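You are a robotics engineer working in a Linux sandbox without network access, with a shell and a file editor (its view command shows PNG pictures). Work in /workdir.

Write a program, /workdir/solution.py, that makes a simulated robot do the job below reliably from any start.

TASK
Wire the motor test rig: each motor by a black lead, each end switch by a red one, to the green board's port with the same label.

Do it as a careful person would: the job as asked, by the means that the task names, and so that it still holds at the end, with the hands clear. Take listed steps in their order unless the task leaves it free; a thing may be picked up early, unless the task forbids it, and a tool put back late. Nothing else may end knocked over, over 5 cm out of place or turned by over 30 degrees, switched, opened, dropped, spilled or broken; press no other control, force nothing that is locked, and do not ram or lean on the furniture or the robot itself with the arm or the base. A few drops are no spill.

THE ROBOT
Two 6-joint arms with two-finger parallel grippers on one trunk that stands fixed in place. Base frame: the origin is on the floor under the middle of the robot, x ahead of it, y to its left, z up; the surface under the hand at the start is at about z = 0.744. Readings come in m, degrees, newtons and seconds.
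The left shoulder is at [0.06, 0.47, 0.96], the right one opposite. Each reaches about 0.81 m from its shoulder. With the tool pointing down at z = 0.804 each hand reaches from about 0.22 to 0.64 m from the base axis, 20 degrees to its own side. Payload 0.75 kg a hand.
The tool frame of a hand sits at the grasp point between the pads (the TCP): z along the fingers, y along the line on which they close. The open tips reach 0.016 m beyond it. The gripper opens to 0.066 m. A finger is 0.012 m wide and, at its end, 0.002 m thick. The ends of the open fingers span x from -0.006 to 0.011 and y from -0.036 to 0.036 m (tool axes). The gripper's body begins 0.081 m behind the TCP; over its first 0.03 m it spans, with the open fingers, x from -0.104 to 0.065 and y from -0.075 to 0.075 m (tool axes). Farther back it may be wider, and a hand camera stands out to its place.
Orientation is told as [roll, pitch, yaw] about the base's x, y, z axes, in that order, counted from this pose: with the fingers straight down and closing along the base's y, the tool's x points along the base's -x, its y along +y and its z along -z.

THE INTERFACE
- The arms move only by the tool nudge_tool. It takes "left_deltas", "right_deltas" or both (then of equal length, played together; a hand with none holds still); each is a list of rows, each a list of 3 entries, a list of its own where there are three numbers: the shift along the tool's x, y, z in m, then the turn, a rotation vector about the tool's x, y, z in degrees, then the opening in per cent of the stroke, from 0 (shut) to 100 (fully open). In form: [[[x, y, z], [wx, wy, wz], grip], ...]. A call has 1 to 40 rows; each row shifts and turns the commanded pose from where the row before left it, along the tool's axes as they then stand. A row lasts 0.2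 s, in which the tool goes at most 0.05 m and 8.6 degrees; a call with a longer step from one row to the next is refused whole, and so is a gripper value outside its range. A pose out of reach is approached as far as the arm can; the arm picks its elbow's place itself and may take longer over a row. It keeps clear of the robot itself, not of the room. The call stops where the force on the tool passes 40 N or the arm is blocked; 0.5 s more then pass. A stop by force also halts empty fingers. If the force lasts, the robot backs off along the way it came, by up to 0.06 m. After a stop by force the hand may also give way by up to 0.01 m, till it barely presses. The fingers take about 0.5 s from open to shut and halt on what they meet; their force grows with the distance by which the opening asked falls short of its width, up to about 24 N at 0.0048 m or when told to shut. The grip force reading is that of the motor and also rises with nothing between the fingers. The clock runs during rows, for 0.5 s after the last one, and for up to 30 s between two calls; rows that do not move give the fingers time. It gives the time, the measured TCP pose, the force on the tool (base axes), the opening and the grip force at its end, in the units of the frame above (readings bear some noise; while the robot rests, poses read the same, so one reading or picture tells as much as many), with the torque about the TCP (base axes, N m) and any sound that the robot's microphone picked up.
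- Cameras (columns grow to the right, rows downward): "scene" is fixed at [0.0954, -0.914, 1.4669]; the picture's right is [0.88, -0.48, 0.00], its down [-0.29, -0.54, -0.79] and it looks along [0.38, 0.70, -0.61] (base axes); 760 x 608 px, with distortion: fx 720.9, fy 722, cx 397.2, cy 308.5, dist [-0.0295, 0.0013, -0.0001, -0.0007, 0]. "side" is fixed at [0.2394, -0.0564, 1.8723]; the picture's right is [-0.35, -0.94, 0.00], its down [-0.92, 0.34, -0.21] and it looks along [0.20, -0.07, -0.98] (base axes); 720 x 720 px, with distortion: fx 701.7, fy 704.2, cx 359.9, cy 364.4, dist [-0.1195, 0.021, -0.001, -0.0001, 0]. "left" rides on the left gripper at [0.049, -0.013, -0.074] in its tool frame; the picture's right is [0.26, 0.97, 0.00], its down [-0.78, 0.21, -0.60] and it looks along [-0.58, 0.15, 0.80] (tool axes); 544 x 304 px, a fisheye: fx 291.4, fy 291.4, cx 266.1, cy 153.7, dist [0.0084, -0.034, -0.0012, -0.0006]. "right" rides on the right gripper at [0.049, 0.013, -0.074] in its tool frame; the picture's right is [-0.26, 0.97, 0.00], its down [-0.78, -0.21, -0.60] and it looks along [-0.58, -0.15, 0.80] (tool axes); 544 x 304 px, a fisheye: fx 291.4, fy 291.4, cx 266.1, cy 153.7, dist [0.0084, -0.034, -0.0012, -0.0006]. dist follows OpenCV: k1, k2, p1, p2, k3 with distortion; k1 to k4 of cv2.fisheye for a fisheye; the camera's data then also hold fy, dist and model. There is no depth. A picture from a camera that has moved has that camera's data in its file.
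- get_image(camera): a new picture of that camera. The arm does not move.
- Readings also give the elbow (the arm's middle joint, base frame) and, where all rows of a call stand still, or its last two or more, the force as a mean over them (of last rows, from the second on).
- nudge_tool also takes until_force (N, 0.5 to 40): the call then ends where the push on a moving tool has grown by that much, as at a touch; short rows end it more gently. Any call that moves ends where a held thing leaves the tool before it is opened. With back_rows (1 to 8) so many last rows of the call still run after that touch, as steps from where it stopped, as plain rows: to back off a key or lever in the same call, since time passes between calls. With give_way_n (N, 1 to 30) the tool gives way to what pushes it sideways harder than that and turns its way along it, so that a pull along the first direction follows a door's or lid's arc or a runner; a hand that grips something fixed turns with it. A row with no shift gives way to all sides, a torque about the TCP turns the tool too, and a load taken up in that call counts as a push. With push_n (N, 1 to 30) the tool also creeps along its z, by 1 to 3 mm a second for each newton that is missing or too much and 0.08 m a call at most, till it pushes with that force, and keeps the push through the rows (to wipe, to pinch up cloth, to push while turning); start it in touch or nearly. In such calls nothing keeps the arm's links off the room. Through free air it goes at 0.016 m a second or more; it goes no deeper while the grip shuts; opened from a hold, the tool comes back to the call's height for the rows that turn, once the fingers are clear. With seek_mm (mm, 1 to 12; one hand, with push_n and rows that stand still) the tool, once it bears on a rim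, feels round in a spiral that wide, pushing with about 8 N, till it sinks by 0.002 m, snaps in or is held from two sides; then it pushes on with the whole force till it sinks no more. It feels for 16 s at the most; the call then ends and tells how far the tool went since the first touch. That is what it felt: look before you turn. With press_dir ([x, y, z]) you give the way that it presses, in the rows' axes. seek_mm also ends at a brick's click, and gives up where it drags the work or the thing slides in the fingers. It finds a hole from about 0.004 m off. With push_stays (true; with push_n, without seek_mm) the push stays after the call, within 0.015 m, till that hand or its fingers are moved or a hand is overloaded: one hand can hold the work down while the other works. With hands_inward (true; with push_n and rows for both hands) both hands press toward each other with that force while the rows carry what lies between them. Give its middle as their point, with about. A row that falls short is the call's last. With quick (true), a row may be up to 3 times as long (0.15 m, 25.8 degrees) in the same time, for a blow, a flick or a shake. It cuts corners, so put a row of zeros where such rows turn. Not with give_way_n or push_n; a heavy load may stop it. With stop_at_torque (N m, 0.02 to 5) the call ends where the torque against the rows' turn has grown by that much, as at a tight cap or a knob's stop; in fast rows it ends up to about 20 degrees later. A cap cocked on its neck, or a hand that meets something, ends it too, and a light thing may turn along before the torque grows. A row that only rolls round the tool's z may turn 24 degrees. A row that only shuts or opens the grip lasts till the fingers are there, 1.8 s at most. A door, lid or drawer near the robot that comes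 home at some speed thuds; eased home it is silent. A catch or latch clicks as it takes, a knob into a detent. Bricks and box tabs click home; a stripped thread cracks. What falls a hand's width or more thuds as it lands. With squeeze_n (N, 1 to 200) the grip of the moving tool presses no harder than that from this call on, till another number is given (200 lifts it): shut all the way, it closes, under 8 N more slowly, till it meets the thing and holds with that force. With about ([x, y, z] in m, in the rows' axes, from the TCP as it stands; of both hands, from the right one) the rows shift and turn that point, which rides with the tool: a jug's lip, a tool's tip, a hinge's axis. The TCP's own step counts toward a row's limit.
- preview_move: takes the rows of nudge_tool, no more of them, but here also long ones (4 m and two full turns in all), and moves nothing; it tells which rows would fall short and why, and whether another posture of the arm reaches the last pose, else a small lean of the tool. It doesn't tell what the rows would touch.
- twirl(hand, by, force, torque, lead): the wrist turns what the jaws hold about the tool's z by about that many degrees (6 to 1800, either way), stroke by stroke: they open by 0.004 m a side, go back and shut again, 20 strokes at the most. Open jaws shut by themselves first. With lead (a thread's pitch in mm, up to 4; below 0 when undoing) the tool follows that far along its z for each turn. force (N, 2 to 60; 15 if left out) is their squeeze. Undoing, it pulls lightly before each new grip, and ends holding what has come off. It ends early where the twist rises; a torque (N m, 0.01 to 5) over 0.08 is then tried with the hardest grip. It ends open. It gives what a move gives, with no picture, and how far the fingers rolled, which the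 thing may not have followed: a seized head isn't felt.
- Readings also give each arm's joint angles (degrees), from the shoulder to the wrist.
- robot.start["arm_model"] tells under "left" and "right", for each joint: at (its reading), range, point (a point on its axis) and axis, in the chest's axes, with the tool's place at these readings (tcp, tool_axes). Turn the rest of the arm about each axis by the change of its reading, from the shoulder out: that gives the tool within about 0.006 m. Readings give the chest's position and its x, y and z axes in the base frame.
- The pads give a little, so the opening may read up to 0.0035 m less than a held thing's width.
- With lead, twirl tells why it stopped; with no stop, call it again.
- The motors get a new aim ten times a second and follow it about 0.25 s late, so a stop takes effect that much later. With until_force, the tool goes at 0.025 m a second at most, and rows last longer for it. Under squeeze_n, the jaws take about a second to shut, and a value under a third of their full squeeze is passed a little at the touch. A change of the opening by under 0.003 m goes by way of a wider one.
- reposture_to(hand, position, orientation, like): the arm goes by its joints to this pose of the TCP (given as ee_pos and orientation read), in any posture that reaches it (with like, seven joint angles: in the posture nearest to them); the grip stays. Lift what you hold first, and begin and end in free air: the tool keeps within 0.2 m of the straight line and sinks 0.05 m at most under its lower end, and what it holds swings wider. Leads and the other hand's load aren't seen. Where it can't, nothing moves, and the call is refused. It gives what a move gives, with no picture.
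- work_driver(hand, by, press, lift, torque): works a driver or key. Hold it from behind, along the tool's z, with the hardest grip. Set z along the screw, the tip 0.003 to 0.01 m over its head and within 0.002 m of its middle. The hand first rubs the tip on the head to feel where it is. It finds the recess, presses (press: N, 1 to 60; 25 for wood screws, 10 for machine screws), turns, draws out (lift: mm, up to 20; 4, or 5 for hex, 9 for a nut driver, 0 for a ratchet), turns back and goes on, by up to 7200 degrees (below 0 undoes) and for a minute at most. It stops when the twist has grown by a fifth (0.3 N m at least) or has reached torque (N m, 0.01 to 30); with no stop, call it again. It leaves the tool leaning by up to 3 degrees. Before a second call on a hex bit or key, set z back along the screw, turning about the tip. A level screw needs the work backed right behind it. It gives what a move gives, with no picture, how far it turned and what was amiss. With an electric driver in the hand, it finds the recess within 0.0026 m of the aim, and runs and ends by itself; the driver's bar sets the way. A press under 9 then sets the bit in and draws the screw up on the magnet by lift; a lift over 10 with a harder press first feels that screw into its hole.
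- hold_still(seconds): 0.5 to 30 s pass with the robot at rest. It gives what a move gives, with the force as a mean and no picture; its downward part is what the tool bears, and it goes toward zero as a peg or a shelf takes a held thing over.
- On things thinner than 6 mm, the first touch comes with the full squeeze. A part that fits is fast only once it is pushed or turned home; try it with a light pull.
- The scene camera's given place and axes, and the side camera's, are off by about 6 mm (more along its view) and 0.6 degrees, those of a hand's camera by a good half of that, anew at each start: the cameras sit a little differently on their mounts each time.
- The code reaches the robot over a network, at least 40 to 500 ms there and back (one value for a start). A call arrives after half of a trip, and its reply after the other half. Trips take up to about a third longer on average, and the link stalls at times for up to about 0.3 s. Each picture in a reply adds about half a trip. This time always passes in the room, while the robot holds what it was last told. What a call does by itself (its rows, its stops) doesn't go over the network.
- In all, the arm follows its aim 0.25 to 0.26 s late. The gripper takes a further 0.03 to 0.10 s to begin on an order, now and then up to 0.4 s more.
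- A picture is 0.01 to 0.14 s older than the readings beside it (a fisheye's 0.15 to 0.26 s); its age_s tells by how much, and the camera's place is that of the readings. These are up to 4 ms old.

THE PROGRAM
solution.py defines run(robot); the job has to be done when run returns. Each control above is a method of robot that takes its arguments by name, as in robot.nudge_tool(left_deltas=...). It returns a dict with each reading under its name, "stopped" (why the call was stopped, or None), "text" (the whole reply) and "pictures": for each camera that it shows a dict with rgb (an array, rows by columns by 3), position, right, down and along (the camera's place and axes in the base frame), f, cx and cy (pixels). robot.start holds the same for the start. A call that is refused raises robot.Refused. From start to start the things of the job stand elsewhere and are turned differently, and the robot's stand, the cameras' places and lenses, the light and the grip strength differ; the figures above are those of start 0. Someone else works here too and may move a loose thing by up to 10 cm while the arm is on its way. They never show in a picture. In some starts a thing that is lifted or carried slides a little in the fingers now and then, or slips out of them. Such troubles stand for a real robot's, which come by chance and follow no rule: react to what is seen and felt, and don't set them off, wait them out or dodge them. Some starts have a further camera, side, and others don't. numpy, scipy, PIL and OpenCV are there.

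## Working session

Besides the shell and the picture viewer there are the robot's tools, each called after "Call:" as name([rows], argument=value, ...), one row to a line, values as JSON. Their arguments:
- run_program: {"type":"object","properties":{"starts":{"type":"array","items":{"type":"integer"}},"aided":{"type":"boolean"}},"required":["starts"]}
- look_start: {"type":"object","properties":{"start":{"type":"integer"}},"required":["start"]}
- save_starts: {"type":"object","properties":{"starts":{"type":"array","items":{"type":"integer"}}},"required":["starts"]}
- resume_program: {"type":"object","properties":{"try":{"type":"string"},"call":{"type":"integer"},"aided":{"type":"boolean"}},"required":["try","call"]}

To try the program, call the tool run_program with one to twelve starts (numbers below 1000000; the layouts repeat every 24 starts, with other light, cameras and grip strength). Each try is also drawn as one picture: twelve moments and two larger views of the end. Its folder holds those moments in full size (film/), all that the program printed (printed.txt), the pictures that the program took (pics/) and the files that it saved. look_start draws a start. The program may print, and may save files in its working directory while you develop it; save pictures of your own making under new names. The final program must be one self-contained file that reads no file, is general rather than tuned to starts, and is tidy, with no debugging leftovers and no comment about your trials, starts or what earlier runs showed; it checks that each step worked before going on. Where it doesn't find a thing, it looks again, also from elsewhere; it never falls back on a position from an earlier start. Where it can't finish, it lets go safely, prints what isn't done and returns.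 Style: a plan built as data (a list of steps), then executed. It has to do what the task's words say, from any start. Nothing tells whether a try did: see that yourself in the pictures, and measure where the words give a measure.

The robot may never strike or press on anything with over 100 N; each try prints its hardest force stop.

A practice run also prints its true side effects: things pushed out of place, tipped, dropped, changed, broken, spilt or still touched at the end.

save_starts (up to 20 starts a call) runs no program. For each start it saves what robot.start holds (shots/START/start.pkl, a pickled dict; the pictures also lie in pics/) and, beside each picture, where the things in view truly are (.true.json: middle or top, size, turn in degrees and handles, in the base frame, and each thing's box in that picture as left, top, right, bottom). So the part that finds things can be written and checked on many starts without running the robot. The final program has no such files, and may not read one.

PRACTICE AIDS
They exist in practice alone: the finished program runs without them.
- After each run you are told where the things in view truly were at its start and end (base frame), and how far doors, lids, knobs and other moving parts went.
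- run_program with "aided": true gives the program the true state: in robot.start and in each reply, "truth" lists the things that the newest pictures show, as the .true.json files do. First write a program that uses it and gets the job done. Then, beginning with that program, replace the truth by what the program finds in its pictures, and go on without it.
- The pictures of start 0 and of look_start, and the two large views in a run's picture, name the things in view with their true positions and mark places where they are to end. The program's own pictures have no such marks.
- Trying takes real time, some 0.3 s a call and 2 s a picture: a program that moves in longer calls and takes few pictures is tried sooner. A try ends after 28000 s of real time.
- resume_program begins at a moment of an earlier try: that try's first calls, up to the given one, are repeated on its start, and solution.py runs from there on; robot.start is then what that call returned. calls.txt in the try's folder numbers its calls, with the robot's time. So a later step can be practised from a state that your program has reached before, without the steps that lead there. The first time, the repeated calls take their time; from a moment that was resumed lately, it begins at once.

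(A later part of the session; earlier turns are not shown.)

```bash
cd /workdir && sed -n 361,720p parts/p7_job.py
```

```text
        return [(costs[i], *lanes[i]) for i in np.argsort(costs)]

    # ---- handling a plug
    def look_at_lying(self, arm, plug, within):
        fit = plug_at_rest(arm.look(), plug.shape, plug.pose, within)
        if fit.score > 0.5:
            plug.pose, plug.shape = fit.pose, fit.model
        return fit.score > 0.5

    def pick(self, plug, side, first):
        """Takes the plug after two closer looks, by about that grasp; tells whether it is held fit for plugging in."""
        arm = self.arms[side]
        self.travel(arm, first.pose(plug).shifted(0.06 * UP), gap=0.045)
        if not self.look_at_lying(arm, plug, 0.009) and not self.failures(plug):
            raise Trouble("the plug isn't where it was seen")
        alike = lambda grasps: [other for other in grasps if np.linalg.norm(rotvec(other.R.T @ first.R)) < 0.5]
        straight = [other for other in alike(STRAIGHT_GRASPS) if first.straight and other.swing < first.swing + 8]
        choices = (self.room.best_grasp(side, plug, grasps, yaw_of(side, arm.pose))[2] for grasps in (straight, alike(MOVING_GRASPS), MOVING_GRASPS))
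        grasp = next(filter(None, choices), None)
        if grasp is None:
            raise Trouble("there is no room to take the plug")
        goal, turned = self.room.grasp_pose(side, plug, grasp), lambda goal: np.degrees(np.linalg.norm(rotvec(arm.pose.R.T @ goal.R)))
        if turned(goal) > 35:
            self.move(arm, goal.shifted(0.05 * UP))
        arm.settle(goal.shifted(0.02 * UP), tries=1)
        self.look_at_lying(arm, plug, 0.003)
        arm.grip, goal = 100 * grasp.gap(plug) / STROKE, self.room.grasp_pose(side, plug, grasp) or goal
        if turned(goal) > 3 or np.linalg.norm((arm.pose(PINCH) - goal(PINCH))[:2]) > 0.005:
            arm.settle(goal.shifted(0.016 * UP), within=0.003, tries=2)
        self.grip(arm, plug, goal, grasp.twist)
        return grasp.straight and not (plug.shape.on_edge and plug.wide)

    def grip(self, arm, plug, pose, twist):
        """Shuts the fingers at that pose and lifts the plug; their opening tells how it lies between them."""
        if not arm.settle(pose):
            raise Trouble(arm.hindrance)
        arm.go(gap=0, rest=4)
        self.hold = Hold(arm, plug, twist, (-1) ** len(self.shunned))
        if not arm.shift(0.02 * UP, 0.025 * UP, step=0.015, rest=1) or arm.opening < 0.007:
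            raise Trouble("the fingers hold no plug")
        plug.shape = min((SHAPES[plug.wide, on_edge] for on_edge in (False, True)), key=lambda shape: abs(arm.opening + 0.001 - shape.width))

    def look_at_held(self):
        """Finds how the held plug sits in the fingers."""
        hold, arm, shape = self.hold, self.hold.arm, self.hold.plug.shape
        if abs(arm.opening + 0.001 - shape.width) > 0.0014:
            raise Trouble("the fingers don't hold the plug by its sides")
        view, likely = arm.look(), Pose(about(1, swing_of(hold.pose)), hold.pose.p * [1, 0, 1])
        fit = plug_in_hand(view, shape, [swung(likely, swing) for swing in range(0, 110, 4)], likely)
        if fit.score < 0.45:
            raise Trouble("the held plug isn't made out")
        hold.pose = view.tool.inv @ fit.pose
        x, _, z = hold.pose.inv(PINCH)
        if not (-0.024 < z < -0.006 and abs(x) < shape.thick / 2 + 0.004):
            raise Trouble("the plug sits badly in the fingers")

    def let_go(self, gap, away):
        arm, self.hold = self.hold.arm, None
        arm.go(gap=gap, rest=3, squeeze_n=200)
        arm.shift(0.02 * away, 0.03 * away, step=0.015, rest=1)

    @contextlib.contextmanager
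    def before_port(self, arm, dock, held, gap=None):
        """Brings the hand down before a port, leaning it on the way, and afterwards out again; gives the leans."""
        leans = dock.leans(arm.side, held)
        if not leans or swing_of(held) - leans[-1] > FLATTEST + 8:
            raise Trouble("the port is out of the arm's reach")
        way = [dock.hand_at(dock.high, lean, held) for lean in leans] + [dock.hand_at(dock.low, leans[-1], held)]
        self.travel(arm, way[0], gap)
        try:
            if not arm.go(*way[1:-1], step=0.025, rest=1):
                raise Trouble(arm.hindrance)
            yield leans
        finally:
            arm.anchor()
            arm.go(*way[::-1], step=0.025)

    def set_upright(self, dock, lean):
        """Hooks the plug's tip behind an edge and draws the eased fingers over that, so that the plug swings between them.

        The hand goes a little farther than upright needs, as the arm gives; the tip rises, so that the plug's shoulder stays clear."""
        hold, arm = self.hold, self.hold.arm
        edge, swing = dock.back + (hold.plug.shape.nose_size[0] / 2, 0, 0), swing_of(hold.pose)
        behind = lambda x, z, held: dock.hand_at(edge + (x, 0, z), lean, held)
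        clear = 0.004 - 0.00003 * (swing - lean)
        arm.settle(behind(-0.01, 0.011, hold.pose), tries=1)
        arm.settle(behind(0.005, 0.009, hold.pose), tries=1)
        arm.look()
        arm.settle(behind(clear, 0.005, hold.pose), within=0.002, tries=2, point=hold.tip)
        arm.settle(behind(clear, -0.006, hold.pose), within=0.0013, tries=3, point=hold.tip, step=0.004)
        arm.go(squeeze_n=5, rest=2)
        if swing - lean > 32:
            arm.settle(behind(-0.004, -0.0063, hold.pose), tries=1, step=0.002)
            arm.settle(behind(-0.002, -0.006, swung(hold.pose, (swing + lean) / 2)), tries=1, step=0.002)
        hold.pose = swung(hold.pose, lean)
        for _ in range(3):
            arm.settle(behind(-0.0025, -0.004, hold.pose), tries=1, step=0.002)
            if dock.frame.inv(arm.pose(hold.tip))[0] < edge[0] - 0.001:
                break
        arm.go(squeeze_n=200, rest=3)
        arm.settle(behind(0.001, 0.008, hold.pose), tries=1, step=0.005)

    def press_home(self, dock, lean):
        """Brings the upright plug over the port's slot and pushes it in; tells whether it has snapped."""
        hold, arm, snaps = self.hold, self.hold.arm, self.hold.arm.heard.count("snap")
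        arm.settle(dock.hand_at(0.008 * UP, lean, hold.pose), tries=1)
        arm.look()
        arm.settle(dock.hand_at(0.003 * UP, lean, hold.pose), within=0.001, tries=3, point=hold.tip)
        arm.go(rest=5, push_n=14, seek_mm=4, press_dir=(-UP @ arm.aim.R).tolist())
        return arm.heard.count("snap") > snaps

    def plug_in(self, port):
        """Sets the held plug upright and pushes it into the port, looking at it after each step that may have moved it."""
        hold, arm, dock = self.hold, self.hold.arm, self.dock(port, self.hold.plug.shape.on_edge)
        self.look_at_held()
        with self.before_port(arm, dock, hold.pose) as leans:
            for allowed in (6, 9, 12, 15, 15, 15):
                self.look_at_held()
                swing, lean = swing_of(hold.pose), leans[-1]
                if swing > lean + FLATTEST + 8:
                    break
                if not arm.go(dock.hand_at(dock.low, lean, hold.pose), step=0.025):
                    raise Trouble(arm.hindrance)
                if swing > lean + allowed:
                    self.set_upright(dock, lean)
                elif self.press_home(dock, np.clip(swing, leans[0], lean + 2)):
                    self.filled.add(port)
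                    self.room = Room(self.calibration, self.wall, self.filled, self.arches)
                    return self.let_go(hold.plug.shape.width + 0.01, -arm.pose.R[:, 2])
                else:
                    arm.shift(0.015 * UP, 0.015 * UP, step=0.01, rest=1)
                    arm.anchor()
                arm.go(dock.hand_at(dock.low, lean, hold.pose), dock.hand_at(dock.high, lean, hold.pose), step=0.025, rest=1)
        raise Trouble("the plug doesn't snap into the port")

    def draw_out(self, port, tail):
        """Takes a plug out of its port again, to lay its lead out afresh; tail is the plug at the other end, if known."""
        side, swing = next(iter(self.pluggers(port).items()), (None, None))
        if side is None:
            raise Trouble("the port is out of reach")
        arm, dock, shape = self.arms[side], self.dock(port), SHAPES[WIDE[port], False]
        with self.before_port(arm, dock, held_at(swing - FLATTEST, 0.011), gap=shape.width + 0.012) as leans:
            held = held_at(leans[-1], 0.011)
            seated = dock.hand_at(-NOSE * UP, leans[-1], held)
            plug = Plug(seated @ held, shape)
            plug.mate, plug.lead = tail, tail.lead[::-1] if tail else self.rig([(0.16, PORTS[port, 1], 0)])
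            arm.go(dock.hand_at(dock.low, leans[-1], held), step=0.025)
            arm.settle(seated @ Pose(p=[0, 0, -0.025]), tries=2)
            arm.look()
            self.grip(arm, plug, seated, 0)
            self.filled.discard(port)

    def hanging_arc(self, goal, tail):
        """The way down from where the held lead hangs above the tail's spot to the goal; None where it is out of reach."""
        hold, side, spin = self.hold, self.hold.arm.side, 0.0
        heading, span = bearing(goal(PINCH) - tail), SPAN[hold.plug.wide]
        for _ in range(3):
            spin -= hold.twist(self.room.arc(side, goal, tail, span, spin, count=1)[0], heading)
        way = self.room.arc(side, goal, tail, span, spin)[::-1]
        rolls = [joints_of(side, pose)[5] for pose in way + [goal]]
        smooth = np.abs(np.diff(rolls)).max() < 60 and abs(rolls[0]) < 166
        return way if smooth and all(self.room.reaches(side, pose, 100) for pose in way[1:]) else None

    def lay_out(self, port, spared):
        """Lifts the held lead right off the table and lays it, straight and on top, where it serves the port best."""
        hold, arm, plug = self.hold, self.hold.arm, self.hold.plug
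        best = (np.inf, None, None, None)
        for cost, tail, spot in self.lanes(plug, port, spared):
            heading, forwards = bearing(spot - tail), (spot - tail)[1] * self.towards(port) > 0
            if cost > best[0]:
                break
            if max(np.linalg.norm(end - SHOULDERS[arm.side]) for end in (tail, spot)) > 0.76:
                continue
            effort, goal = next(((effort, goal) for effort, goal in hold.layings(spot, heading) if self.room.takes(arm.side, goal)), (np.inf, None))
            if cost + effort < best[0]:
                cost += effort + (self.spot_cost(spot, heading, port) if forwards else self.spot_cost(tail, heading + 180, port))
                way = cost < best[0] and self.hanging_arc(goal, tail + DRAG * unit(tail - spot))
                best = cheapest([best, (cost + angle(way[1].R[:, 2], goal.R[:, 2]) / 30, way, goal, tail)]) if way else best
        _, down, goal, tail = best
        if down is None:
            goals = (goal for _, goal in hold.layings(plug.middle, hold.heading) if self.room.takes(arm.side, goal))
            return self.lay_down(next(goals, hold.taken))
        try:
            arm.anchor()
            up, roll = self.room.arc(arm.side, arm.goal, plug.lead[-1], SPAN[plug.wide]), joints_of(arm.side, arm.goal)[5]
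            up = [rolled(arm.side, pose, roll) for pose in up]
            across = [rolled(arm.side, self.room.eased(arm.side, pose, 30), np.clip(joints_of(arm.side, pose)[5], -166, 166))
                      for pose in arm.between(up[-1], down[0], 12)]
            if not (arm.go(*up, *across, step=0.025, sweep=6, rest=10) and arm.go(*down[1:-1], goal.shifted(0.015 * UP), step=0.02, sweep=5, rest=1)):
                raise Trouble(arm.hindrance)
            arm.settle(goal, tries=2)
            self.let_go(0.036, UP)
            self.laid.append(finely(np.array([tail, goal(PINCH)]), 0.005))
        finally:
            if self.hold:
                self.lay_down(goal)

    def swing_round(self, port):
        """Lays the free plug of a half-wired lead, with the lead still stretched, where it serves the port best."""
        hold, arm, plug = self.hold, self.hold.arm, self.hold.plug
        loose, options = self.room.loose_points(plug), []
        for beyond, chord in itertools.product((-0.025, 0, 0.02), range(-70, 71, 5)):
            x, y, _ = PORTS[plug.tether] + (REACH[plug.wide] + beyond) * about(2, chord)[:, 0]
            spot = self.rig([x, y, THICK / 2])
            cost = np.linalg.norm(spot - plug.middle) / 0.08 + abs(beyond) / 0.02 + 4 * (chord * self.towards(port) < 0)
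            for points, fine, near in zip(loose, (8, 3), (0.04, 0.028)):
                cost += fine * (np.linalg.norm(points - spot, axis=1).min(initial=1) < near)
            cost += 3 * any(np.linalg.norm(spot - other) < 0.025 for other in self.shunned)
            options += [(cost + abs(off) / 25, spot, chord + off) for off in range(-45, 46, 15) if 0.125 < x < self.wall - 0.04]
        best = (np.inf, hold.taken)
        for cost, spot, heading in sorted(options, key=lambda option: option[0]):
            if cost > best[0]:
                break
            yaw = yaw_of(arm.side, hold.taken) + wrapped(heading - hold.heading)
            layings = [(effort, goal) for effort, goal in hold.layings(spot, heading) if self.room.takes(arm.side, goal) and abs(yaw_of(arm.side, goal) - yaw) < 180]
            if layings:
                effort, goal = layings[0]
                best = cheapest([best, (cost + effort + self.spot_cost(spot, heading, port), goal)])
        self.lay_down(best[1])

    def lay_down(self, goal):
        arm = self.hold.arm
        try:
            self.travel(arm, goal.shifted(0.03 * UP))
            arm.settle(goal.shifted(0.001 * UP), tries=2)
        finally:
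            self.let_go(0.036, UP)

    def put_away(self, port, spared=None):
        """Frees the hand of a plug that hasn't gone into a port."""
        if self.hold is None:
            return
        self.shunned.append(self.hold.plug.middle)
        if self.hold.arm.opening < 0.007:
            self.let_go(0.036, UP)
        elif self.hold.plug.tether is None:
            self.tally["laid", port] += spared is None
            self.lay_out(port, spared)
        else:
            self.swing_round(port)

    # ---- the steps of the plan
    def carry(self, survey, plug, port, side, grasp, spared=None):
        """Takes a plug and plugs it into the port if the grasp allows; else lays it where it serves better."""
        self.bystanders = [other.middle for other in survey.plugs if other.tether is None and other not in plug.ends]
        try:
            if self.pick(plug, side, grasp):
                self.plug_in(port)
        except Trouble:
            self.shunned += [] if self.hold else [plug.middle]
            raise
        finally:
            self.put_away(port, spared)

    def advance(self, port):
        """One go at filling a port."""
        survey, tether = self.survey(port), self.partner[port]
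        if tether not in self.filled:
            return self.carry(survey, *self.choose(survey, port))
        plug, grasp = survey.hanging_on(tether), None
        self.tally["tries", port] += 1
        if plug and self.tally["tries", port] <= 5:
            cost, side, grasp = self.straight_way(plug, port)
            if cost > 7:
                effort, other_side, other_grasp = self.moving_way(plug, port)
                _, side, grasp = cheapest([(cost, side, grasp), (effort + 7, other_side, other_grasp)])
        if grasp:
            return self.carry(survey, plug, port, side, grasp)
        self.tally["tries", port] = 0
        try:
            self.draw_out(tether, plug)
        finally:
            self.put_away(tether)

    def fill(self, *ports):
        """Goes on till these ports have their plugs, and so have all that were filled before."""
        self.wanted += ports
        while not self.filled.issuperset(self.wanted):
            if self.goes_left == 0:
                raise Trouble("too many goes have failed")
            self.goes_left -= 1
            try:
                self.advance(next(port for port in self.wanted if port not in self.filled))
            except (Trouble, self.robot.Refused) as trouble:
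                print("Another go is needed:", trouble)
            if any("pop" in arm.heard for arm in self.arms.values()):
                self.check_ports()

    def verify(self):
        """Looks at all ports, and fills those again that have lost their plug."""
        self.check_ports()
        while not self.filled.issuperset(self.wanted):
            self.fill()
            self.check_ports()

    def clear_hands(self):
        for arm in self.arms.values():
            self.park(arm)

    def give_up(self):
        """Lays down what is held and takes the hands out of the way, as far as that still works."""
        with contextlib.suppress(Trouble, self.robot.Refused):
            if self.hold:
                self.lay_down(self.hold.taken)
        with contextlib.suppress(Trouble, self.robot.Refused):
            if self.room:
                self.clear_hands()

    def execute(self, plan):
        for step, *arguments in plan:
            getattr(self, step)(*arguments)


def port_name(port):
    x, y, _ = PORTS[port]
    kind = "board's" if port < len(BOARD_PORTS) else "motor's" if WIDE[port] else "switch's"
    return "the %s port %.0f mm %s of the rig's middle" % (kind, 1000 * abs(y), "left" if y > 0 else "right")


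PREPARATION = [("find_rig",), ("calibrate", "left"), ("calibrate", "right"), ("read_labels",)]


def wiring_plan(links):
    """The steps that wire these pairs of a part's port and the board's port.

    The red leads come first, as the black ones will stand in front of their ports; both begin at the board,
    so that neither has to pass the other. The black leads follow from the middle outwards, each from its motor."""
    red = [link for link in links if not WIDE[link[0]]]
    black = sorted((link for link in links if WIDE[link[0]]), key=lambda link: abs(PORTS[link[0], 1]))
    ports = [board for _, board in red] + [switch for switch, _ in red[::-1]] + [port for link in black for port in link]
    return [("fill", port) for port in ports] + [("verify",), ("clear_hands",)]


def run(robot):
    job = Job(robot)
    try:
        job.execute(PREPARATION)
        job.execute(wiring_plan(job.links))
    except (Trouble, robot.Refused) as trouble:
        print("Stopping:", trouble)
        job.give_up()
    missing = [port for port in range(len(PORTS)) if port not in job.filled]
    print("Not done: no plug is in " + ", ".join(map(port_name, missing)) if missing else "All six leads are wired.")
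```

```bash
cd /workdir && cat parts/p6_room.py
```

```text
# ---------------------------------------------------------------- room for the hands
HAND_BOXES = [(-0.104, -0.03, 0.033, -0.16, -0.081), (-0.035, 0.03, 0.075, -0.111, -0.081),
              (0.03, 0.065, 0.026, -0.111, -0.06), (-0.04, 0.04, 0.04, -0.24, -0.111)]
HAND_POINTS = np.array([(x, y, z) for x0, x1, half, z0, z1 in HAND_BOXES for z in np.linspace(z0, z1, 9 if x0 > 0 else 2)
                        for x in np.linspace(x0, x1, 5) for y in np.linspace(-half, half, int(half / 0.009) + 1)])
FINGER_POINTS = np.vstack([FINGER_PARTS[0][:4] * (1 - s) + FINGER_PARTS[0][4:] * s for s in (0, 0.05, 0.1, 0.17, 0.25, 0.35, 0.5, 0.7, 1)]
                          + FINGER_PARTS[1:])
PLATFORM_X, PLATFORM_Z = 0.175, 0.83


def finger_points(gap):
    one = FINGER_POINTS + [0, gap / 2, 0]
    return np.vstack([one, one * [1, -1, 1]])


def spans(link, y, margin):
    """Whether the lead between these two ports passes that y of the rig."""
    ys = PORTS[list(link), 1]
    return (y > ys.min() - margin) & (y < ys.max() + margin)


def dome(link, grid):
    """The heights within which the lead between two ports stands, whichever way it leans."""
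    a, b = PORTS[list(link)] + BODY * UP
    share = (grid - a)[..., :2] @ (b - a)[:2] / np.sum((b - a)[:2] ** 2)
    chord = a + share[..., None] * (b - a)
    inside = 0.08 ** 2 * (1 - ((share - 0.5) / 0.6) ** 2) - np.sum((grid - chord)[..., :2] ** 2, -1)
    return np.where(inside > 0, chord[..., 2] + np.sqrt(np.abs(inside)), 0)


class Grasp:
    """A way to take a plug. A straight one holds it fit for plugging in; any other serves to move it."""
    def __init__(self, lean, twist, roll, spare, straight, back_to_front=False):
        self.swing, self.twist, self.spare, self.straight = 90 + lean, twist, spare, straight
        self.R = lying(0).T @ about(0, roll) @ tool(twist + (0 if back_to_front else 180), lean)
        self.pinch = np.array([-0.0015, 0, -0.014 + lean * 0.00005 if straight else -0.0105])
        self.cost = abs(roll) / 8 + (0.014 - spare) * 150 + (abs(lean + 27) / 14 + abs(twist) / 7 if straight else abs(lean) / 40 + abs(twist) / 20)

    def pose(self, plug):
        return plug.pose @ Pose(self.R, self.pinch - self.R @ PINCH)

    def gap(self, plug):
        return SHAPES[plug.wide, False].width + self.spare + 0.02 * abs(math.sin(math.radians(self.twist)))


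STRAIGHT_GRASPS = sorted((Grasp(lean, twist, roll, spare, True) for lean in (-35, -31, -27, -22, -16, -9, -2) for twist in (-20, -10, 0, 10, 20)
                          for roll in (-14, -7, 0, 7, 14) for spare in (0.014, 0.008)), key=lambda grasp: grasp.cost)
PLAIN_GRASPS = [Grasp(lean, 0, roll, 0.014, True) for lean, roll in ((-27, 0), (-27, 10), (-27, -10), (-12, 0), (-12, 10), (-12, -10))]
MOVING_GRASPS = sorted((Grasp(lean, twist, roll, spare, False, back) for lean in (-33, -20, 0, 20, 36) for twist in (-48, -35, -20, 0, 20, 35, 48)
                        for roll in (-28, -14, 0, 14, 28) for spare in (0.014, 0.008) for back in (False, True)), key=lambda grasp: grasp.cost)


class Room:
    """What the hands must keep clear of: the wall, the rig with its wiring, and the loose leads."""
    CELL, CORNER = 0.002, np.array([-0.16, -0.44])

    def __init__(self, calibration, wall, filled=(), arches=(), plugs=()):
        self.rig, self.reaches, self.wall, self.plugs = calibration.rig(), calibration.reaches, wall, plugs
        self.pluggers = {}
        grid = plane_grid(self.CORNER[0], -self.CORNER[0], self.CORNER[1], -self.CORNER[1], 0, self.CELL)
        hard, soft = floor_height(grid).astype(np.float32), np.zeros(grid.shape[:2], np.float32)
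        for port in filled:
            x, y = np.moveaxis(np.abs(grid[..., :2] - PORTS[port, :2]), -1, 0)
            hard[(x < 0.007) & (y < 0.01)] = PORTS[port, 2] + BODY + 0.006
            soft = np.maximum(soft, ((x < 0.11) & (y < 0.14) & (grid[..., 0] > -0.07)) * np.float32(PORTS[port, 2] + 0.07))
        self.wiring = np.max([np.zeros_like(soft)] + [dome(link, grid) for link in arches], 0).astype(np.float32)
        grow = lambda heights, cells: cv2.dilate(heights, cv2.getStructuringElement(cv2.MORPH_ELLIPSE, (2 * cells + 1,) * 2))
        self.near, self.far = grow(hard, 1), np.maximum(grow(hard, 4), THICK)
        self.aloft = np.maximum(grow(np.maximum(np.maximum(hard, self.wiring) + 0.01, soft), 9), 0.022)

    def clearance(self, points, heights):
        """The least height of the points above a map."""
        P = self.rig.inv(points)
        i, j = np.clip((P[:, :2] - self.CORNER) / self.CELL + 0.5, 0, np.array(heights.shape) - 1).astype(int).T
        return float(np.min(P[:, 2] - heights[i, j]))

    def off_wall(self, pose):
        return self.wall - self.rig.inv(pose(np.vstack([HAND_POINTS, finger_points(0.04)])))[:, 0].max()

    def fits(self, pose):
        points = pose(HAND_POINTS)
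        return (self.off_wall(pose) > 0.007 and self.clearance(points, self.far) > 0.004
                and not np.any((points[:, 0] < PLATFORM_X + 0.005) & (points[:, 2] < PLATFORM_Z + 0.005)))

    def takes(self, side, pose):
        return self.reaches(side, pose) and self.fits(pose) and self.clearance(pose(HAND_POINTS), self.wiring) > -0.01

    def loose_points(self, but=None):
        """Points on the tops of the loose plugs and of their leads."""
        plugs = [plug for plug in self.plugs if plug is not but]
        leads = [plug.lead for plug in plugs if but is None or plug is not but.mate]
        leads = [lead[:-1] + s * np.diff(lead, axis=0) + LEAD_RADIUS * UP for lead in leads for s in (0, 0.33, 0.67)]
        return [np.vstack([np.zeros((0, 3))] + part) for part in ([plug.pose(np.vstack([plug.shape.top, plug.shape.nose])) for plug in plugs], leads)]

    @staticmethod
    def crowding(pose, gap, loose):
        """The cost of what lies under or between the fingers."""
        cost = 0.0
        for points, price in zip(loose, (7, 4)):
            x, y, z = pose.inv(points).T
            depth = PINCH[2] - z
            outside = np.max([-depth, -0.0006 - 0.36 * depth - x, x - 0.0089 - 0.2 * depth, np.abs(y) - gap / 2 - 0.0033 - 0.43 * depth], 0)
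            cost += price * np.clip(1 - outside.min(initial=1) / 0.005, 0, 1.5)
        return cost

    def grasp_pose(self, side, plug, grasp):
        """The hand's pose for that grasp, or None where it has no room or is out of reach."""
        pose = grasp.pose(plug)
        if not self.reaches(side, pose):
            return None
        lift = max(0.0005 - self.clearance(pose(finger_points(grasp.gap(plug))), self.near), 0)
        pose = pose.shifted(lift * UP)
        return pose if lift < (0.0035 if grasp.straight else 0.0055) and self.fits(pose) else None

    def best_grasp(self, side, plug, grasps, yaw=None):
        """The cheapest of the grasps, with the hand's yaw near the given one: its cost, the side and the grasp."""
        best, loose = (np.inf, None, None), self.loose_points(plug)
        for grasp in grasps if np.linalg.norm(plug.middle - SHOULDERS[side]) < 0.8 else ():
            pose = grasp.cost < best[0] and self.grasp_pose(side, plug, grasp)
            if pose and (yaw is None or abs(yaw_of(side, pose) - yaw) < 180):
                cost = grasp.cost + self.crowding(pose, grasp.gap(plug), loose) + 200 * max(0.015 - self.off_wall(pose), 0)
                cost += 400 * (pose.p[2] - grasp.pose(plug).p[2]) + 40 * max(stretch(side, pose) - 0.565, 0)
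                cost += 60 * max(-self.clearance(pose(HAND_POINTS), self.wiring), 0)
                best = cheapest([best, (cost, side, grasp)])
        return best

    def viewpoints(self, arm, point, distance):
        """Poses from which the arm's camera sees a point between its open fingers, each with its cost."""
        ray, roll = unit(np.array([-0.012, 0, 0.02]) - arm.mount.p), joints_of(arm.side, arm.read)[5]
        for yaw, lean in itertools.product(range(-180, 180, 30), (-30, -20, -10, 0, 10, 20)):
            R = tool(yaw, lean)
            pose = Pose(R, point - R @ (arm.mount.p + distance * ray))
            back = 1.2 * max(-self.clearance(pose(finger_points(STROKE)), self.aloft), 0)
            pose = pose.shifted(-back * R @ ray)
            if self.reaches(arm.side, pose) and self.fits(pose) and self.off_wall(pose) > 0.02:
                yield angle(R @ ray, -UP) / 10 + abs(joints_of(arm.side, pose)[5] - roll) / 90 + back / 0.02, pose

    def way(self, arm, goal, load):
        """Poses that lead straight up, over all that stands between, and straight down to the goal."""
        start = arm.goal
        roll = abs(joints_of(arm.side, start)[5] - joints_of(arm.side, goal)[5])
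        count = int(max(np.linalg.norm(goal.p - start.p) / 0.025, roll / 7.5, angle(start.R[:, 2], goal.R[:, 2]) / 7.5)) + 1
        poses = [start] + arm.between(start, goal, count)
        points = np.vstack([HAND_POINTS, finger_points(arm.opening), load])
        for i, pose in enumerate(poses):
            margin = min(0.025, self.off_wall(start) + 0.01 * i, self.off_wall(goal) + 0.01 * (count - i))
            poses[i] = pose.shifted(self.rig.R[:, 0] * min(self.off_wall(pose) - margin, 0))
        heights = [pose.p[2] + max(-self.clearance(pose(points), self.aloft), 0) for pose in poses]
        for i, pose in enumerate(poses):
            pose = pose.shifted((max(h - 0.012 * max(abs(i - j) - 1, 0) for j, h in enumerate(heights)) - pose.p[2]) * UP)
            for _ in range(12):
                q = joints_of(arm.side, pose)
                inward = unit((SHOULDERS[arm.side] - pose.p + HAND * pose.R[:, 2]) * [1, 1, 0])
                pose = pose.shifted(max(stretch(arm.side, pose) - LONGEST, 0) * inward + 0.008 * UP * (q[4] < 12 or abs(q[3]) > 75))
            poses[i] = pose
        return poses + [goal]

    def eased(self, side, pose, most):
        """The pose, tilted about the pinch by up to so much till the wrist is within reach and the hand off the wall."""
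        for _ in range(int(most / 3)):
            if self.off_wall(pose) < 0.02:
                outward = self.rig.R[:, 0]
            elif stretch(side, pose) > 0.578:
                outward = pose.p - SHOULDERS[side]
            else:
                break
            tilted = pose.turned(turn(math.radians(3) * unit(cross(pose.R[:, 2], outward))), pose(PINCH))
            if joints_of(side, tilted)[4] < min(joints_of(side, pose)[4], 35):
                break
            pose = tilted
        return pose.shifted(self.rig.R[:, 0] * min(self.off_wall(pose) - 0.01, 0))

    def arc(self, side, low, tail, span, spin=0.0, count=16):
        """Poses that peel a lead of this span off the table, from a low pose till it hangs above its other end."""
        poses, rise = [], TABLE_Z + span - 0.015 - low(PINCH)[2]
        for t in np.linspace(0, np.pi / 2, count + 1)[1:]:
            up, along = math.sin(t) ** 1.2, 1 - math.cos(t) ** 1.2
            pose = low.turned(about(2, spin * up ** 2), low(PINCH)).shifted(along * (tail - low(PINCH)) * [1, 1, 0] + up * rise * UP)
            poses += [pose] + [pose.shifted(0.06 * UP)] * (len(poses) == count - 1)
        return [self.eased(side, pose, 170 * (pose(PINCH)[2] - TABLE_Z)) for pose in poses]
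```

```bash
cd /workdir && cat parts/p2_models.py parts/p4_find.py
```

```text
# ---------------------------------------------------------------- the rig
COLOURS = dict(wood=(190, 150, 90), board=(35, 90, 45), white=(215, 210, 195), red=(180, 50, 40), green=(60, 145, 65),
               blue=(55, 90, 155), yellow=(200, 150, 40), table=(115, 125, 130), dark=(40, 40, 40), grey=(120, 120, 115))
PLANK_Z, BOARD_Z = 0.009, 0.0168
BOARD_PORTS = [(-0.030, y, 0.0276) for y in (0.06, 0.02, -0.02, -0.06)] + [(0.0411, y, 0.0276) for y in (0.05, -0.05)]
PART_PORTS = [(-0.0191, y, 0.0618) for y in (0.285, 0.215, -0.215, -0.285)] + [(-0.025, y, 0.0258) for y in (0.142, -0.142)]
PORTS = np.array(BOARD_PORTS + PART_PORTS)
WIDE = np.array([1, 1, 1, 1, 0, 0] * 2, bool)
# From a port's mouth to the top edge against which a held plug is set upright: the port's own, or the heat sink's behind it.
BACKS = np.array([(0.0305, 0, -0.0022)] * 4 + [(0.0095, 0, 0)] * 8)
LABELS = np.array([(-0.053, y, BOARD_Z, 0.018, 0.030) for _, y, _ in BOARD_PORTS[:4]]
                  + [(0.0192, y, BOARD_Z, 0.018, 0.056) for _, y, _ in BOARD_PORTS[4:]]
                  + [(-0.057, y, PLANK_Z, 0.018, 0.04 if abs(y) > 0.2 else 0.06) for _, y, _ in PART_PORTS])
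LABEL_COLOURS = "red green blue yellow red green red blue green yellow green red".split()
# Boxes standing on the table: middle x, middle y, top z, size x, size y.
SOLIDS = np.array([(0, 0, PLANK_Z, 0.159, 0.659), (0, 0, BOARD_Z, 0.135, 0.19)]
                  + [(*p, 0.019, 0.022 if wide else 0.019) for p, wide in zip(PORTS, WIDE)]
                  + [(-0.007, y, 0.025, 0.015, 0.015) for _, y, _ in BOARD_PORTS[:4]]
                  + [box for _, y, _ in PART_PORTS[:4] for box in ((-0.009, y, 0.051, 0.044, 0.043), (0.014, y, 0.056, 0.004, 0.05), (0.027, y, 0.038, 0.024, 0.015))]
                  + [(0.009, y, 0.019, 0.02, 0.022) for _, y, _ in PART_PORTS[4:]])

def outline(x, y, z, a, b, inside, outside, counts):
    colour = unit(np.subtract(COLOURS[inside], COLOURS[outside]))
    corners = [np.array([x + i * a / 2, y + j * b / 2, z]) for i, j in ((1, 1), (-1, 1), (-1, -1), (1, -1))]
    return np.vstack([edge(corners[i], corners[(i + 1) % 4], out, colour, counts[i % 2])
                      for i, out in enumerate(((0, 1, 0), (-1, 0, 0), (0, -1, 0), (1, 0, 0)))])

def rig_edges():
    parts = [outline(0, 0, PLANK_Z, 0.1588, 0.6586, "wood", "table", (16, 70)), outline(0, 0, BOARD_Z, 0.135, 0.1898, "board", "wood", (16, 24))]
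    for i, (port, wide) in enumerate(zip(PORTS, WIDE)):
        parts.append(outline(*port, 0.019, 0.022 if wide else 0.019, "white", "grey", (5, 6)))
        parts.append(outline(*port, 0.0065, 0.0137 if wide else 0.0096, "dark", "white", (2, 4)))
        parts.append(outline(*LABELS[i], LABEL_COLOURS[i], "board" if i < 6 else "wood", (4, 8)))
    parts += [outline(-0.013, y, 0.011, 0.055, 0.038, "red", "wood", (10, 5)) for _, y, _ in PART_PORTS[4:]]
    return np.vstack(parts)

RIG_EDGES = rig_edges()

def unhidden(points, eye, solids=SOLIDS):
    half = np.column_stack([solids[:, 3:] / 2 - 5e-4, solids[:, 2] - 5e-4])
    middle = np.column_stack([solids[:, :2], np.zeros(len(solids))])
    d = (eye - points)[:, None] + 1e-12
    a, b = (middle - half - points[:, None]) / d, (middle + half - points[:, None]) / d
    return ~(np.maximum(a, b).min(-1) > np.maximum(np.minimum(a, b).max(-1), 0)).any(1)

def rig_heights():
    heights = np.zeros((200, 700))
    for x, y, z, a, b in SOLIDS[np.argsort(SOLIDS[:, 2])] * 1000:
        heights[round(x - a / 2) + 100:round(x + a / 2) + 100, round(y - b / 2) + 350:round(y + b / 2) + 350] = z / 1000
    return heights

HEIGHTS = rig_heights()

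def floor_height(points):
    """The height of the rig, or 0 for the table, under points in the rig's frame."""
    return HEIGHTS[np.clip(points[..., 0] * 1000 + 100, 0, 199).astype(int), np.clip(points[..., 1] * 1000 + 350, 0, 699).astype(int)]

def rig_model(eye):
    return RIG_EDGES[unhidden(RIG_EDGES[:, :3], eye)]

# ---------------------------------------------------------------- plugs
THICK, BODY, NOSE = 0.011, 0.0197, 0.0073
LEAD_RADIUS, ROUND = 0.0018, 0.001
WARM, DARKER = unit([1.0, 0.6, 0.25]), -unit([0.2, 1.0, 1.0])

class PlugShape:
    """A plug as it lies, flat or on its edge: origin at the shoulder, x up, y across, z along the nose.

    Wide plugs belong to the black leads. Called with an eye's place, it gives the edges seen from there."""
    def __init__(self, wide, on_edge):
        self.wide, self.on_edge = wide, on_edge
        sizes = np.array([(THICK, 0.017), (0.005, 0.012)] if wide else [(THICK, 0.013), (0.005, 0.0082)])
        (self.thick, self.width), self.nose_size = sizes[:, ::-1] if on_edge else sizes
        signs = np.array([(a, b, c) for a in (-1, 1) for b in (-1, 1) for c in (-1, 1)])
        self.half, self.middle = np.array([self.thick, self.width, BODY]) / 2, np.array([0, 0, -BODY / 2])
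        self.body = signs * (self.half - ROUND) + self.middle
        self.nose = np.vstack([np.column_stack([signs[::2, :2] * (self.nose_size / 2 - inset), np.full(4, z)])
                               for inset, z in ((0, 0), (0, NOSE - 0.0015), (0.001, NOSE))])
        self.points = np.vstack([self.body, self.nose])
        self.top = np.array([(self.thick / 2, y, z) for y in np.linspace(-0.4, 0.4, 4) * self.width for z in np.linspace(-0.018, -0.002, 5)])

    def shaded(self, eye):
        """The edges that show of a held plug, which may be lighter or darker than what lies behind it."""
        E = self(eye).copy()
        faint = ~E[:, 9:].any(1) & (E[:, 2] > -ROUND)
        E[E[:, 9] > 0, 9:] = 0
        return E[~faint]

    def __call__(self, eye):
        distance = np.linalg.norm(eye)
        step = 0.08 if distance > 0.2 else 0.025
        return self.edges(*unit(np.round(eye / distance / step)) * math.exp(round(math.log(distance) / (4 * step)) * 4 * step))

    @functools.cache
    def edges(self, *eye):
        eye = np.array(eye)
        ahead = unit(-eye)
        side = unit(cross(ahead, [0.3, 0.5, 0.8]))
        basis = np.column_stack([side, cross(ahead, side)]) * np.linalg.norm(eye)
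        flat = lambda P: (P - eye) @ basis / ((P - eye) @ ahead)[..., None]
        body, nose = [V[cv2.convexHull((1000 * flat(V)).astype(np.float32), returnPoints=False)[:, 0]] for V in (self.body, self.nose)]

        def beyond(part, E):
            rim = flat(part)
            normal = unit((np.roll(rim, -1, 0) - rim)[:, ::-1] * [1, -1])
            normal *= np.sign(np.sum(normal * (rim - rim.mean(0)), 1))[:, None]
            return E[np.sum((flat(E[:, :3])[:, None] - rim) * normal, 2).max(1) > 0.0004 + ROUND]

        out = []
        for own, other in ((body, nose), (nose, body)):
            lengths = np.linalg.norm(flat(own) - flat(np.roll(own, -1, 0)), axis=1)
            for a, b, length in zip(own, np.roll(own, -1, 0), lengths):
                if length > 0.0013:
                    outward = unit(cross(b - a, a - eye))
                    outward *= np.sign(outward @ (a - own.mean(0)))
                    colour, rim = WARM * (max(a[2], b[2]) > -BODY / 2), outward * ROUND * (own is body)
                    E = edge(a + rim, b + rim, outward, colour, int(length / 0.0012), 0.0)
                    out.append(beyond(other, E) if own is nose or eye[2] > 0 else E)
        facing = np.sign(eye - self.middle) * (np.abs(eye - self.middle) - self.half > 0.14 * np.linalg.norm(eye))
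        for i, j, k in ((0, 1, 2), (0, 2, 1), (1, 2, 0)):
            if facing[i] and facing[j]:
                along = np.eye(3)[k] * self.half[k]
                corner = self.middle + (self.half - 0.3 * ROUND) * facing * (1 - np.eye(3)[k])
                out.append(edge(corner - along, corner + along, np.eye(3)[i], np.zeros(3), int(self.half[k] / 0.0007), 0.08))
        root, near = np.array([0, 0, -BODY]), unit(eye * [1, 1, 0])
        for s in (1, -1):
            side = s * cross(near, UP)
            E = edge(root + side * LEAD_RADIUS, root + side * LEAD_RADIUS - 0.005 * UP, side, DARKER, 5)
            out.append(E if eye[2] < -BODY else beyond(body, E))
        if eye[2] < -BODY:
            out.append(edge(*(root + LEAD_RADIUS * (0.95 * near + s * 0.5 * side) for s in (1, -1)), near, DARKER, 8))
        return np.vstack(out)

SHAPES = {(wide, on_edge): PlugShape(wide, on_edge) for wide in (True, False) for on_edge in (False, True)}


def lying(heading):
    """Axes of a plug that lies flat with its nose along the heading (radians)."""
    nose = np.array([np.cos(heading), np.sin(heading), 0])
    return np.column_stack([UP, cross(nose, UP), nose])


def seek_plug(view, model, guesses, shifts, covariance, reaches, doubt=lambda guess, shifts: 0):
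    """The best fit of a plug, begun from the most promising of these poses, each at its best shift."""
    found, fits, middle = [], [], [0, 0, -BODY / 2]
    for guess in guesses:
        scores = edge_scores(view, model, guess, shifts) - doubt(guess, shifts)
        found.append((-scores.max(), guess, guess.shifted(shifts[scores.argmax()])))
    for _, guess, pose in sorted(found, key=lambda entry: entry[0])[:3]:
        fit = Fit([view], model, pose, covariance, reaches, pose(middle))
        fits.append((doubt(guess, fit.pose(middle) - guess(middle)) - fit.score, fit))
    return cheapest(fits)[1]


def plug_in_hand(view, shape, guesses, likely):
    """Seeks the held plug round some guesses in the tool's frame, favouring those near the likely one."""
    view.blocked = view.rim
    steps = np.arange(-0.006, 0.0061, 0.0006)
    shifts = np.array([(x, 0, z) for x in steps for z in steps]) @ view.tool.R.T
    nose = view.tool.R @ likely.R[:, 2]
    doubt = lambda guess, shifts: 0.04 * np.sum((shifts / 0.006) ** 2, -1) + 0.001 * min(angle(guess.R[:, 2], nose), 20)
    covariance = spread([0.001, 0.0004, 0.001], [1.5, 4, 1.5], view.tool.R)
    return seek_plug(view, shape.shaded, [view.tool @ guess for guess in guesses], shifts, covariance, (3, 2, 2), doubt)


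def plug_at_rest(view, shape, guess, within):
    """Seeks a lying plug round a guess: as it was thought to lie, else rolled over or tilted."""
    shifts, middle = plane_grid(-within, within, -within, within, 0, 0.0009).reshape(-1, 3), guess([0, 0, -0.01])
    other, fits = SHAPES[shape.wide, not shape.on_edge], []
    for model, doubt in ((shape, 0), (other, 0.03)):
        guesses = [guess.turned(about(2, a), middle).shifted((model.thick - shape.thick) / 2 * UP) for a in np.arange(-1, 1.1, 0.5) * within * 1300]
        fits.append((seek_plug(view, model, guesses, shifts, spread([0.0015, 0.002, 0.002], [6, 5, 5], guess.R), (6, 4, 3, 2, 2)), doubt))
        if fits[0][0].score > 0.8:
            break
    if max(fit.score for fit, _ in fits) < 0.65:
        guesses = [guess.turned(guess.R @ about(1, a) @ about(2, b) @ guess.R.T, middle).shifted(0.00015 * max(abs(a), abs(b)) * UP)
                   for a in (-35, -18, 0, 18, 35) for b in (-25, 0, 25)]
        fits += [(seek_plug(view, model, guesses, shifts, spread(0.003, 10), (8, 6, 4, 3, 2, 2)), 0.04) for model in (shape, other)]
    return max(fits, key=lambda entry: entry[0].score - entry[1])[0]
# ---------------------------------------------------------------- finding things
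def plane_grid(x0, x1, y0, y1, z, step):
    x, y = np.meshgrid(np.arange(x0, x1, step), np.arange(y0, y1, step), indexing="ij")
    return np.stack([x, y, np.full_like(x, z)], -1)


def locate_rig(views):
    """Seeks a wooden plank with a green middle on the table; gives x, y, yaw and a score."""
    step, half = 0.004, np.array([0.2, 0.4])
    grid = plane_grid(-0.05, 0.9, -1.1, 1.1, TABLE_Z + 0.012, step)
    maps, weight = np.zeros(grid.shape[:2] + (2,), np.float32), np.ones(grid.shape[:2], np.float32)
    for view in views:
        u = view.project(grid)
        r, g, b = np.moveaxis(view.sample(u), -1, 0)
        total = r + g + b + 10
        wood = np.clip(((r - b) / total - 0.13) / 0.05, -1, 1)
        green = np.clip(((g - np.maximum(r, b)) / total - 0.05) / 0.04, -1, 1)
        seen = view.shows(u) & ((total > 170) | (green > 0.5))
        maps += np.stack([wood, green], -1) * seen[..., None]
        weight += seen
    maps /= weight[..., None]
    best = (0, 0, 0, -1)
    for yaw in np.arange(-30, 30.1, 1.5):
        x, y, _ = np.moveaxis(np.abs(plane_grid(-half[0], half[0], -half[1], half[1], 0, step) @ about(2, yaw)), -1, 0)
        within = lambda a, b: ((x < a) & (y < b)).astype(np.float32)
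        board, plank = within(0.067, 0.095), within(0.08, 0.33)
        template = np.stack([2 * plank - within(0.11, 0.36) - 2 * board, 2 * board - within(0.09, 0.125)], -1)
        scores = cv2.matchTemplate(maps, template, cv2.TM_CCORR) / np.abs(template).sum()
        i, j = np.unravel_index(scores.argmax(), scores.shape)
        if scores[i, j] > best[3]:
            best = (*(grid[i, j, :2] + half), yaw, scores[i, j])
    return best


def label_hue(views, rig, label):
    """The hue of a label, as a point on the unit circle."""
    x, y, z, a, b = label
    points, total = plane_grid(x - 0.35 * a, x + 0.35 * a, y - 0.42 * b, y + 0.42 * b, z, 0.001).reshape(-1, 3), 0
    for view in views:
        u = view.project(rig(points))
        colours = view.sample(u)[view.shows(u) & unhidden(points + 0.001 * UP, rig.inv(view.pose.p))]
        total += np.sum(colours @ np.exp(2j * np.pi * np.arange(3) / 3))
    return total / (abs(total) + 1e-9)


def match_labels(views, rig):
    """The pairs of a part's port and the board's port whose labels agree; None where they aren't made out."""
    hues, links = np.array([label_hue(views, rig, label) for label in LABELS]), []
    for wide in (False, True):
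        ports = np.flatnonzero(WIDE == wide).tolist()
        board, parts = ports[:len(ports) // 2], ports[len(ports) // 2:]
        order = min(itertools.permutations(board), key=lambda order: np.abs(hues[parts] - hues[list(order)]).sum())
        links += zip(parts, order)
    return links if all(abs(hues[a]) > 0.5 and abs(hues[a] - hues[b]) < 0.4 for a, b in links) else None



def slot_lightness(view, rig, port):
    """How light a port's slot looks beside its rim, about 1 with a plug in it; None where the view doesn't tell."""
    half = 0.0057 if WIDE[port] else 0.0037
    slot = rig(PORTS[port] + plane_grid(-0.002, 0.0021, -half, half, 0, 0.001).reshape(-1, 3))
    rim = rig(PORTS[port] + [(x, y, 0) for x in (-0.0065, 0.0065) for y in np.linspace(-0.006, 0.006, 7)])
    if angle(view.pose.p - slot[0], UP) > 39 or not view.shows(view.project(np.vstack([slot, rim]))).all():
        return None
    slot, rim = (np.percentile(view.sample(view.project(points)).min(-1), (25, 75)) for points in (slot, rim))
    return slot[1] / rim[1] if rim[0] > 0.7 * rim[1] or slot[1] > 0.8 * rim[1] else None
```

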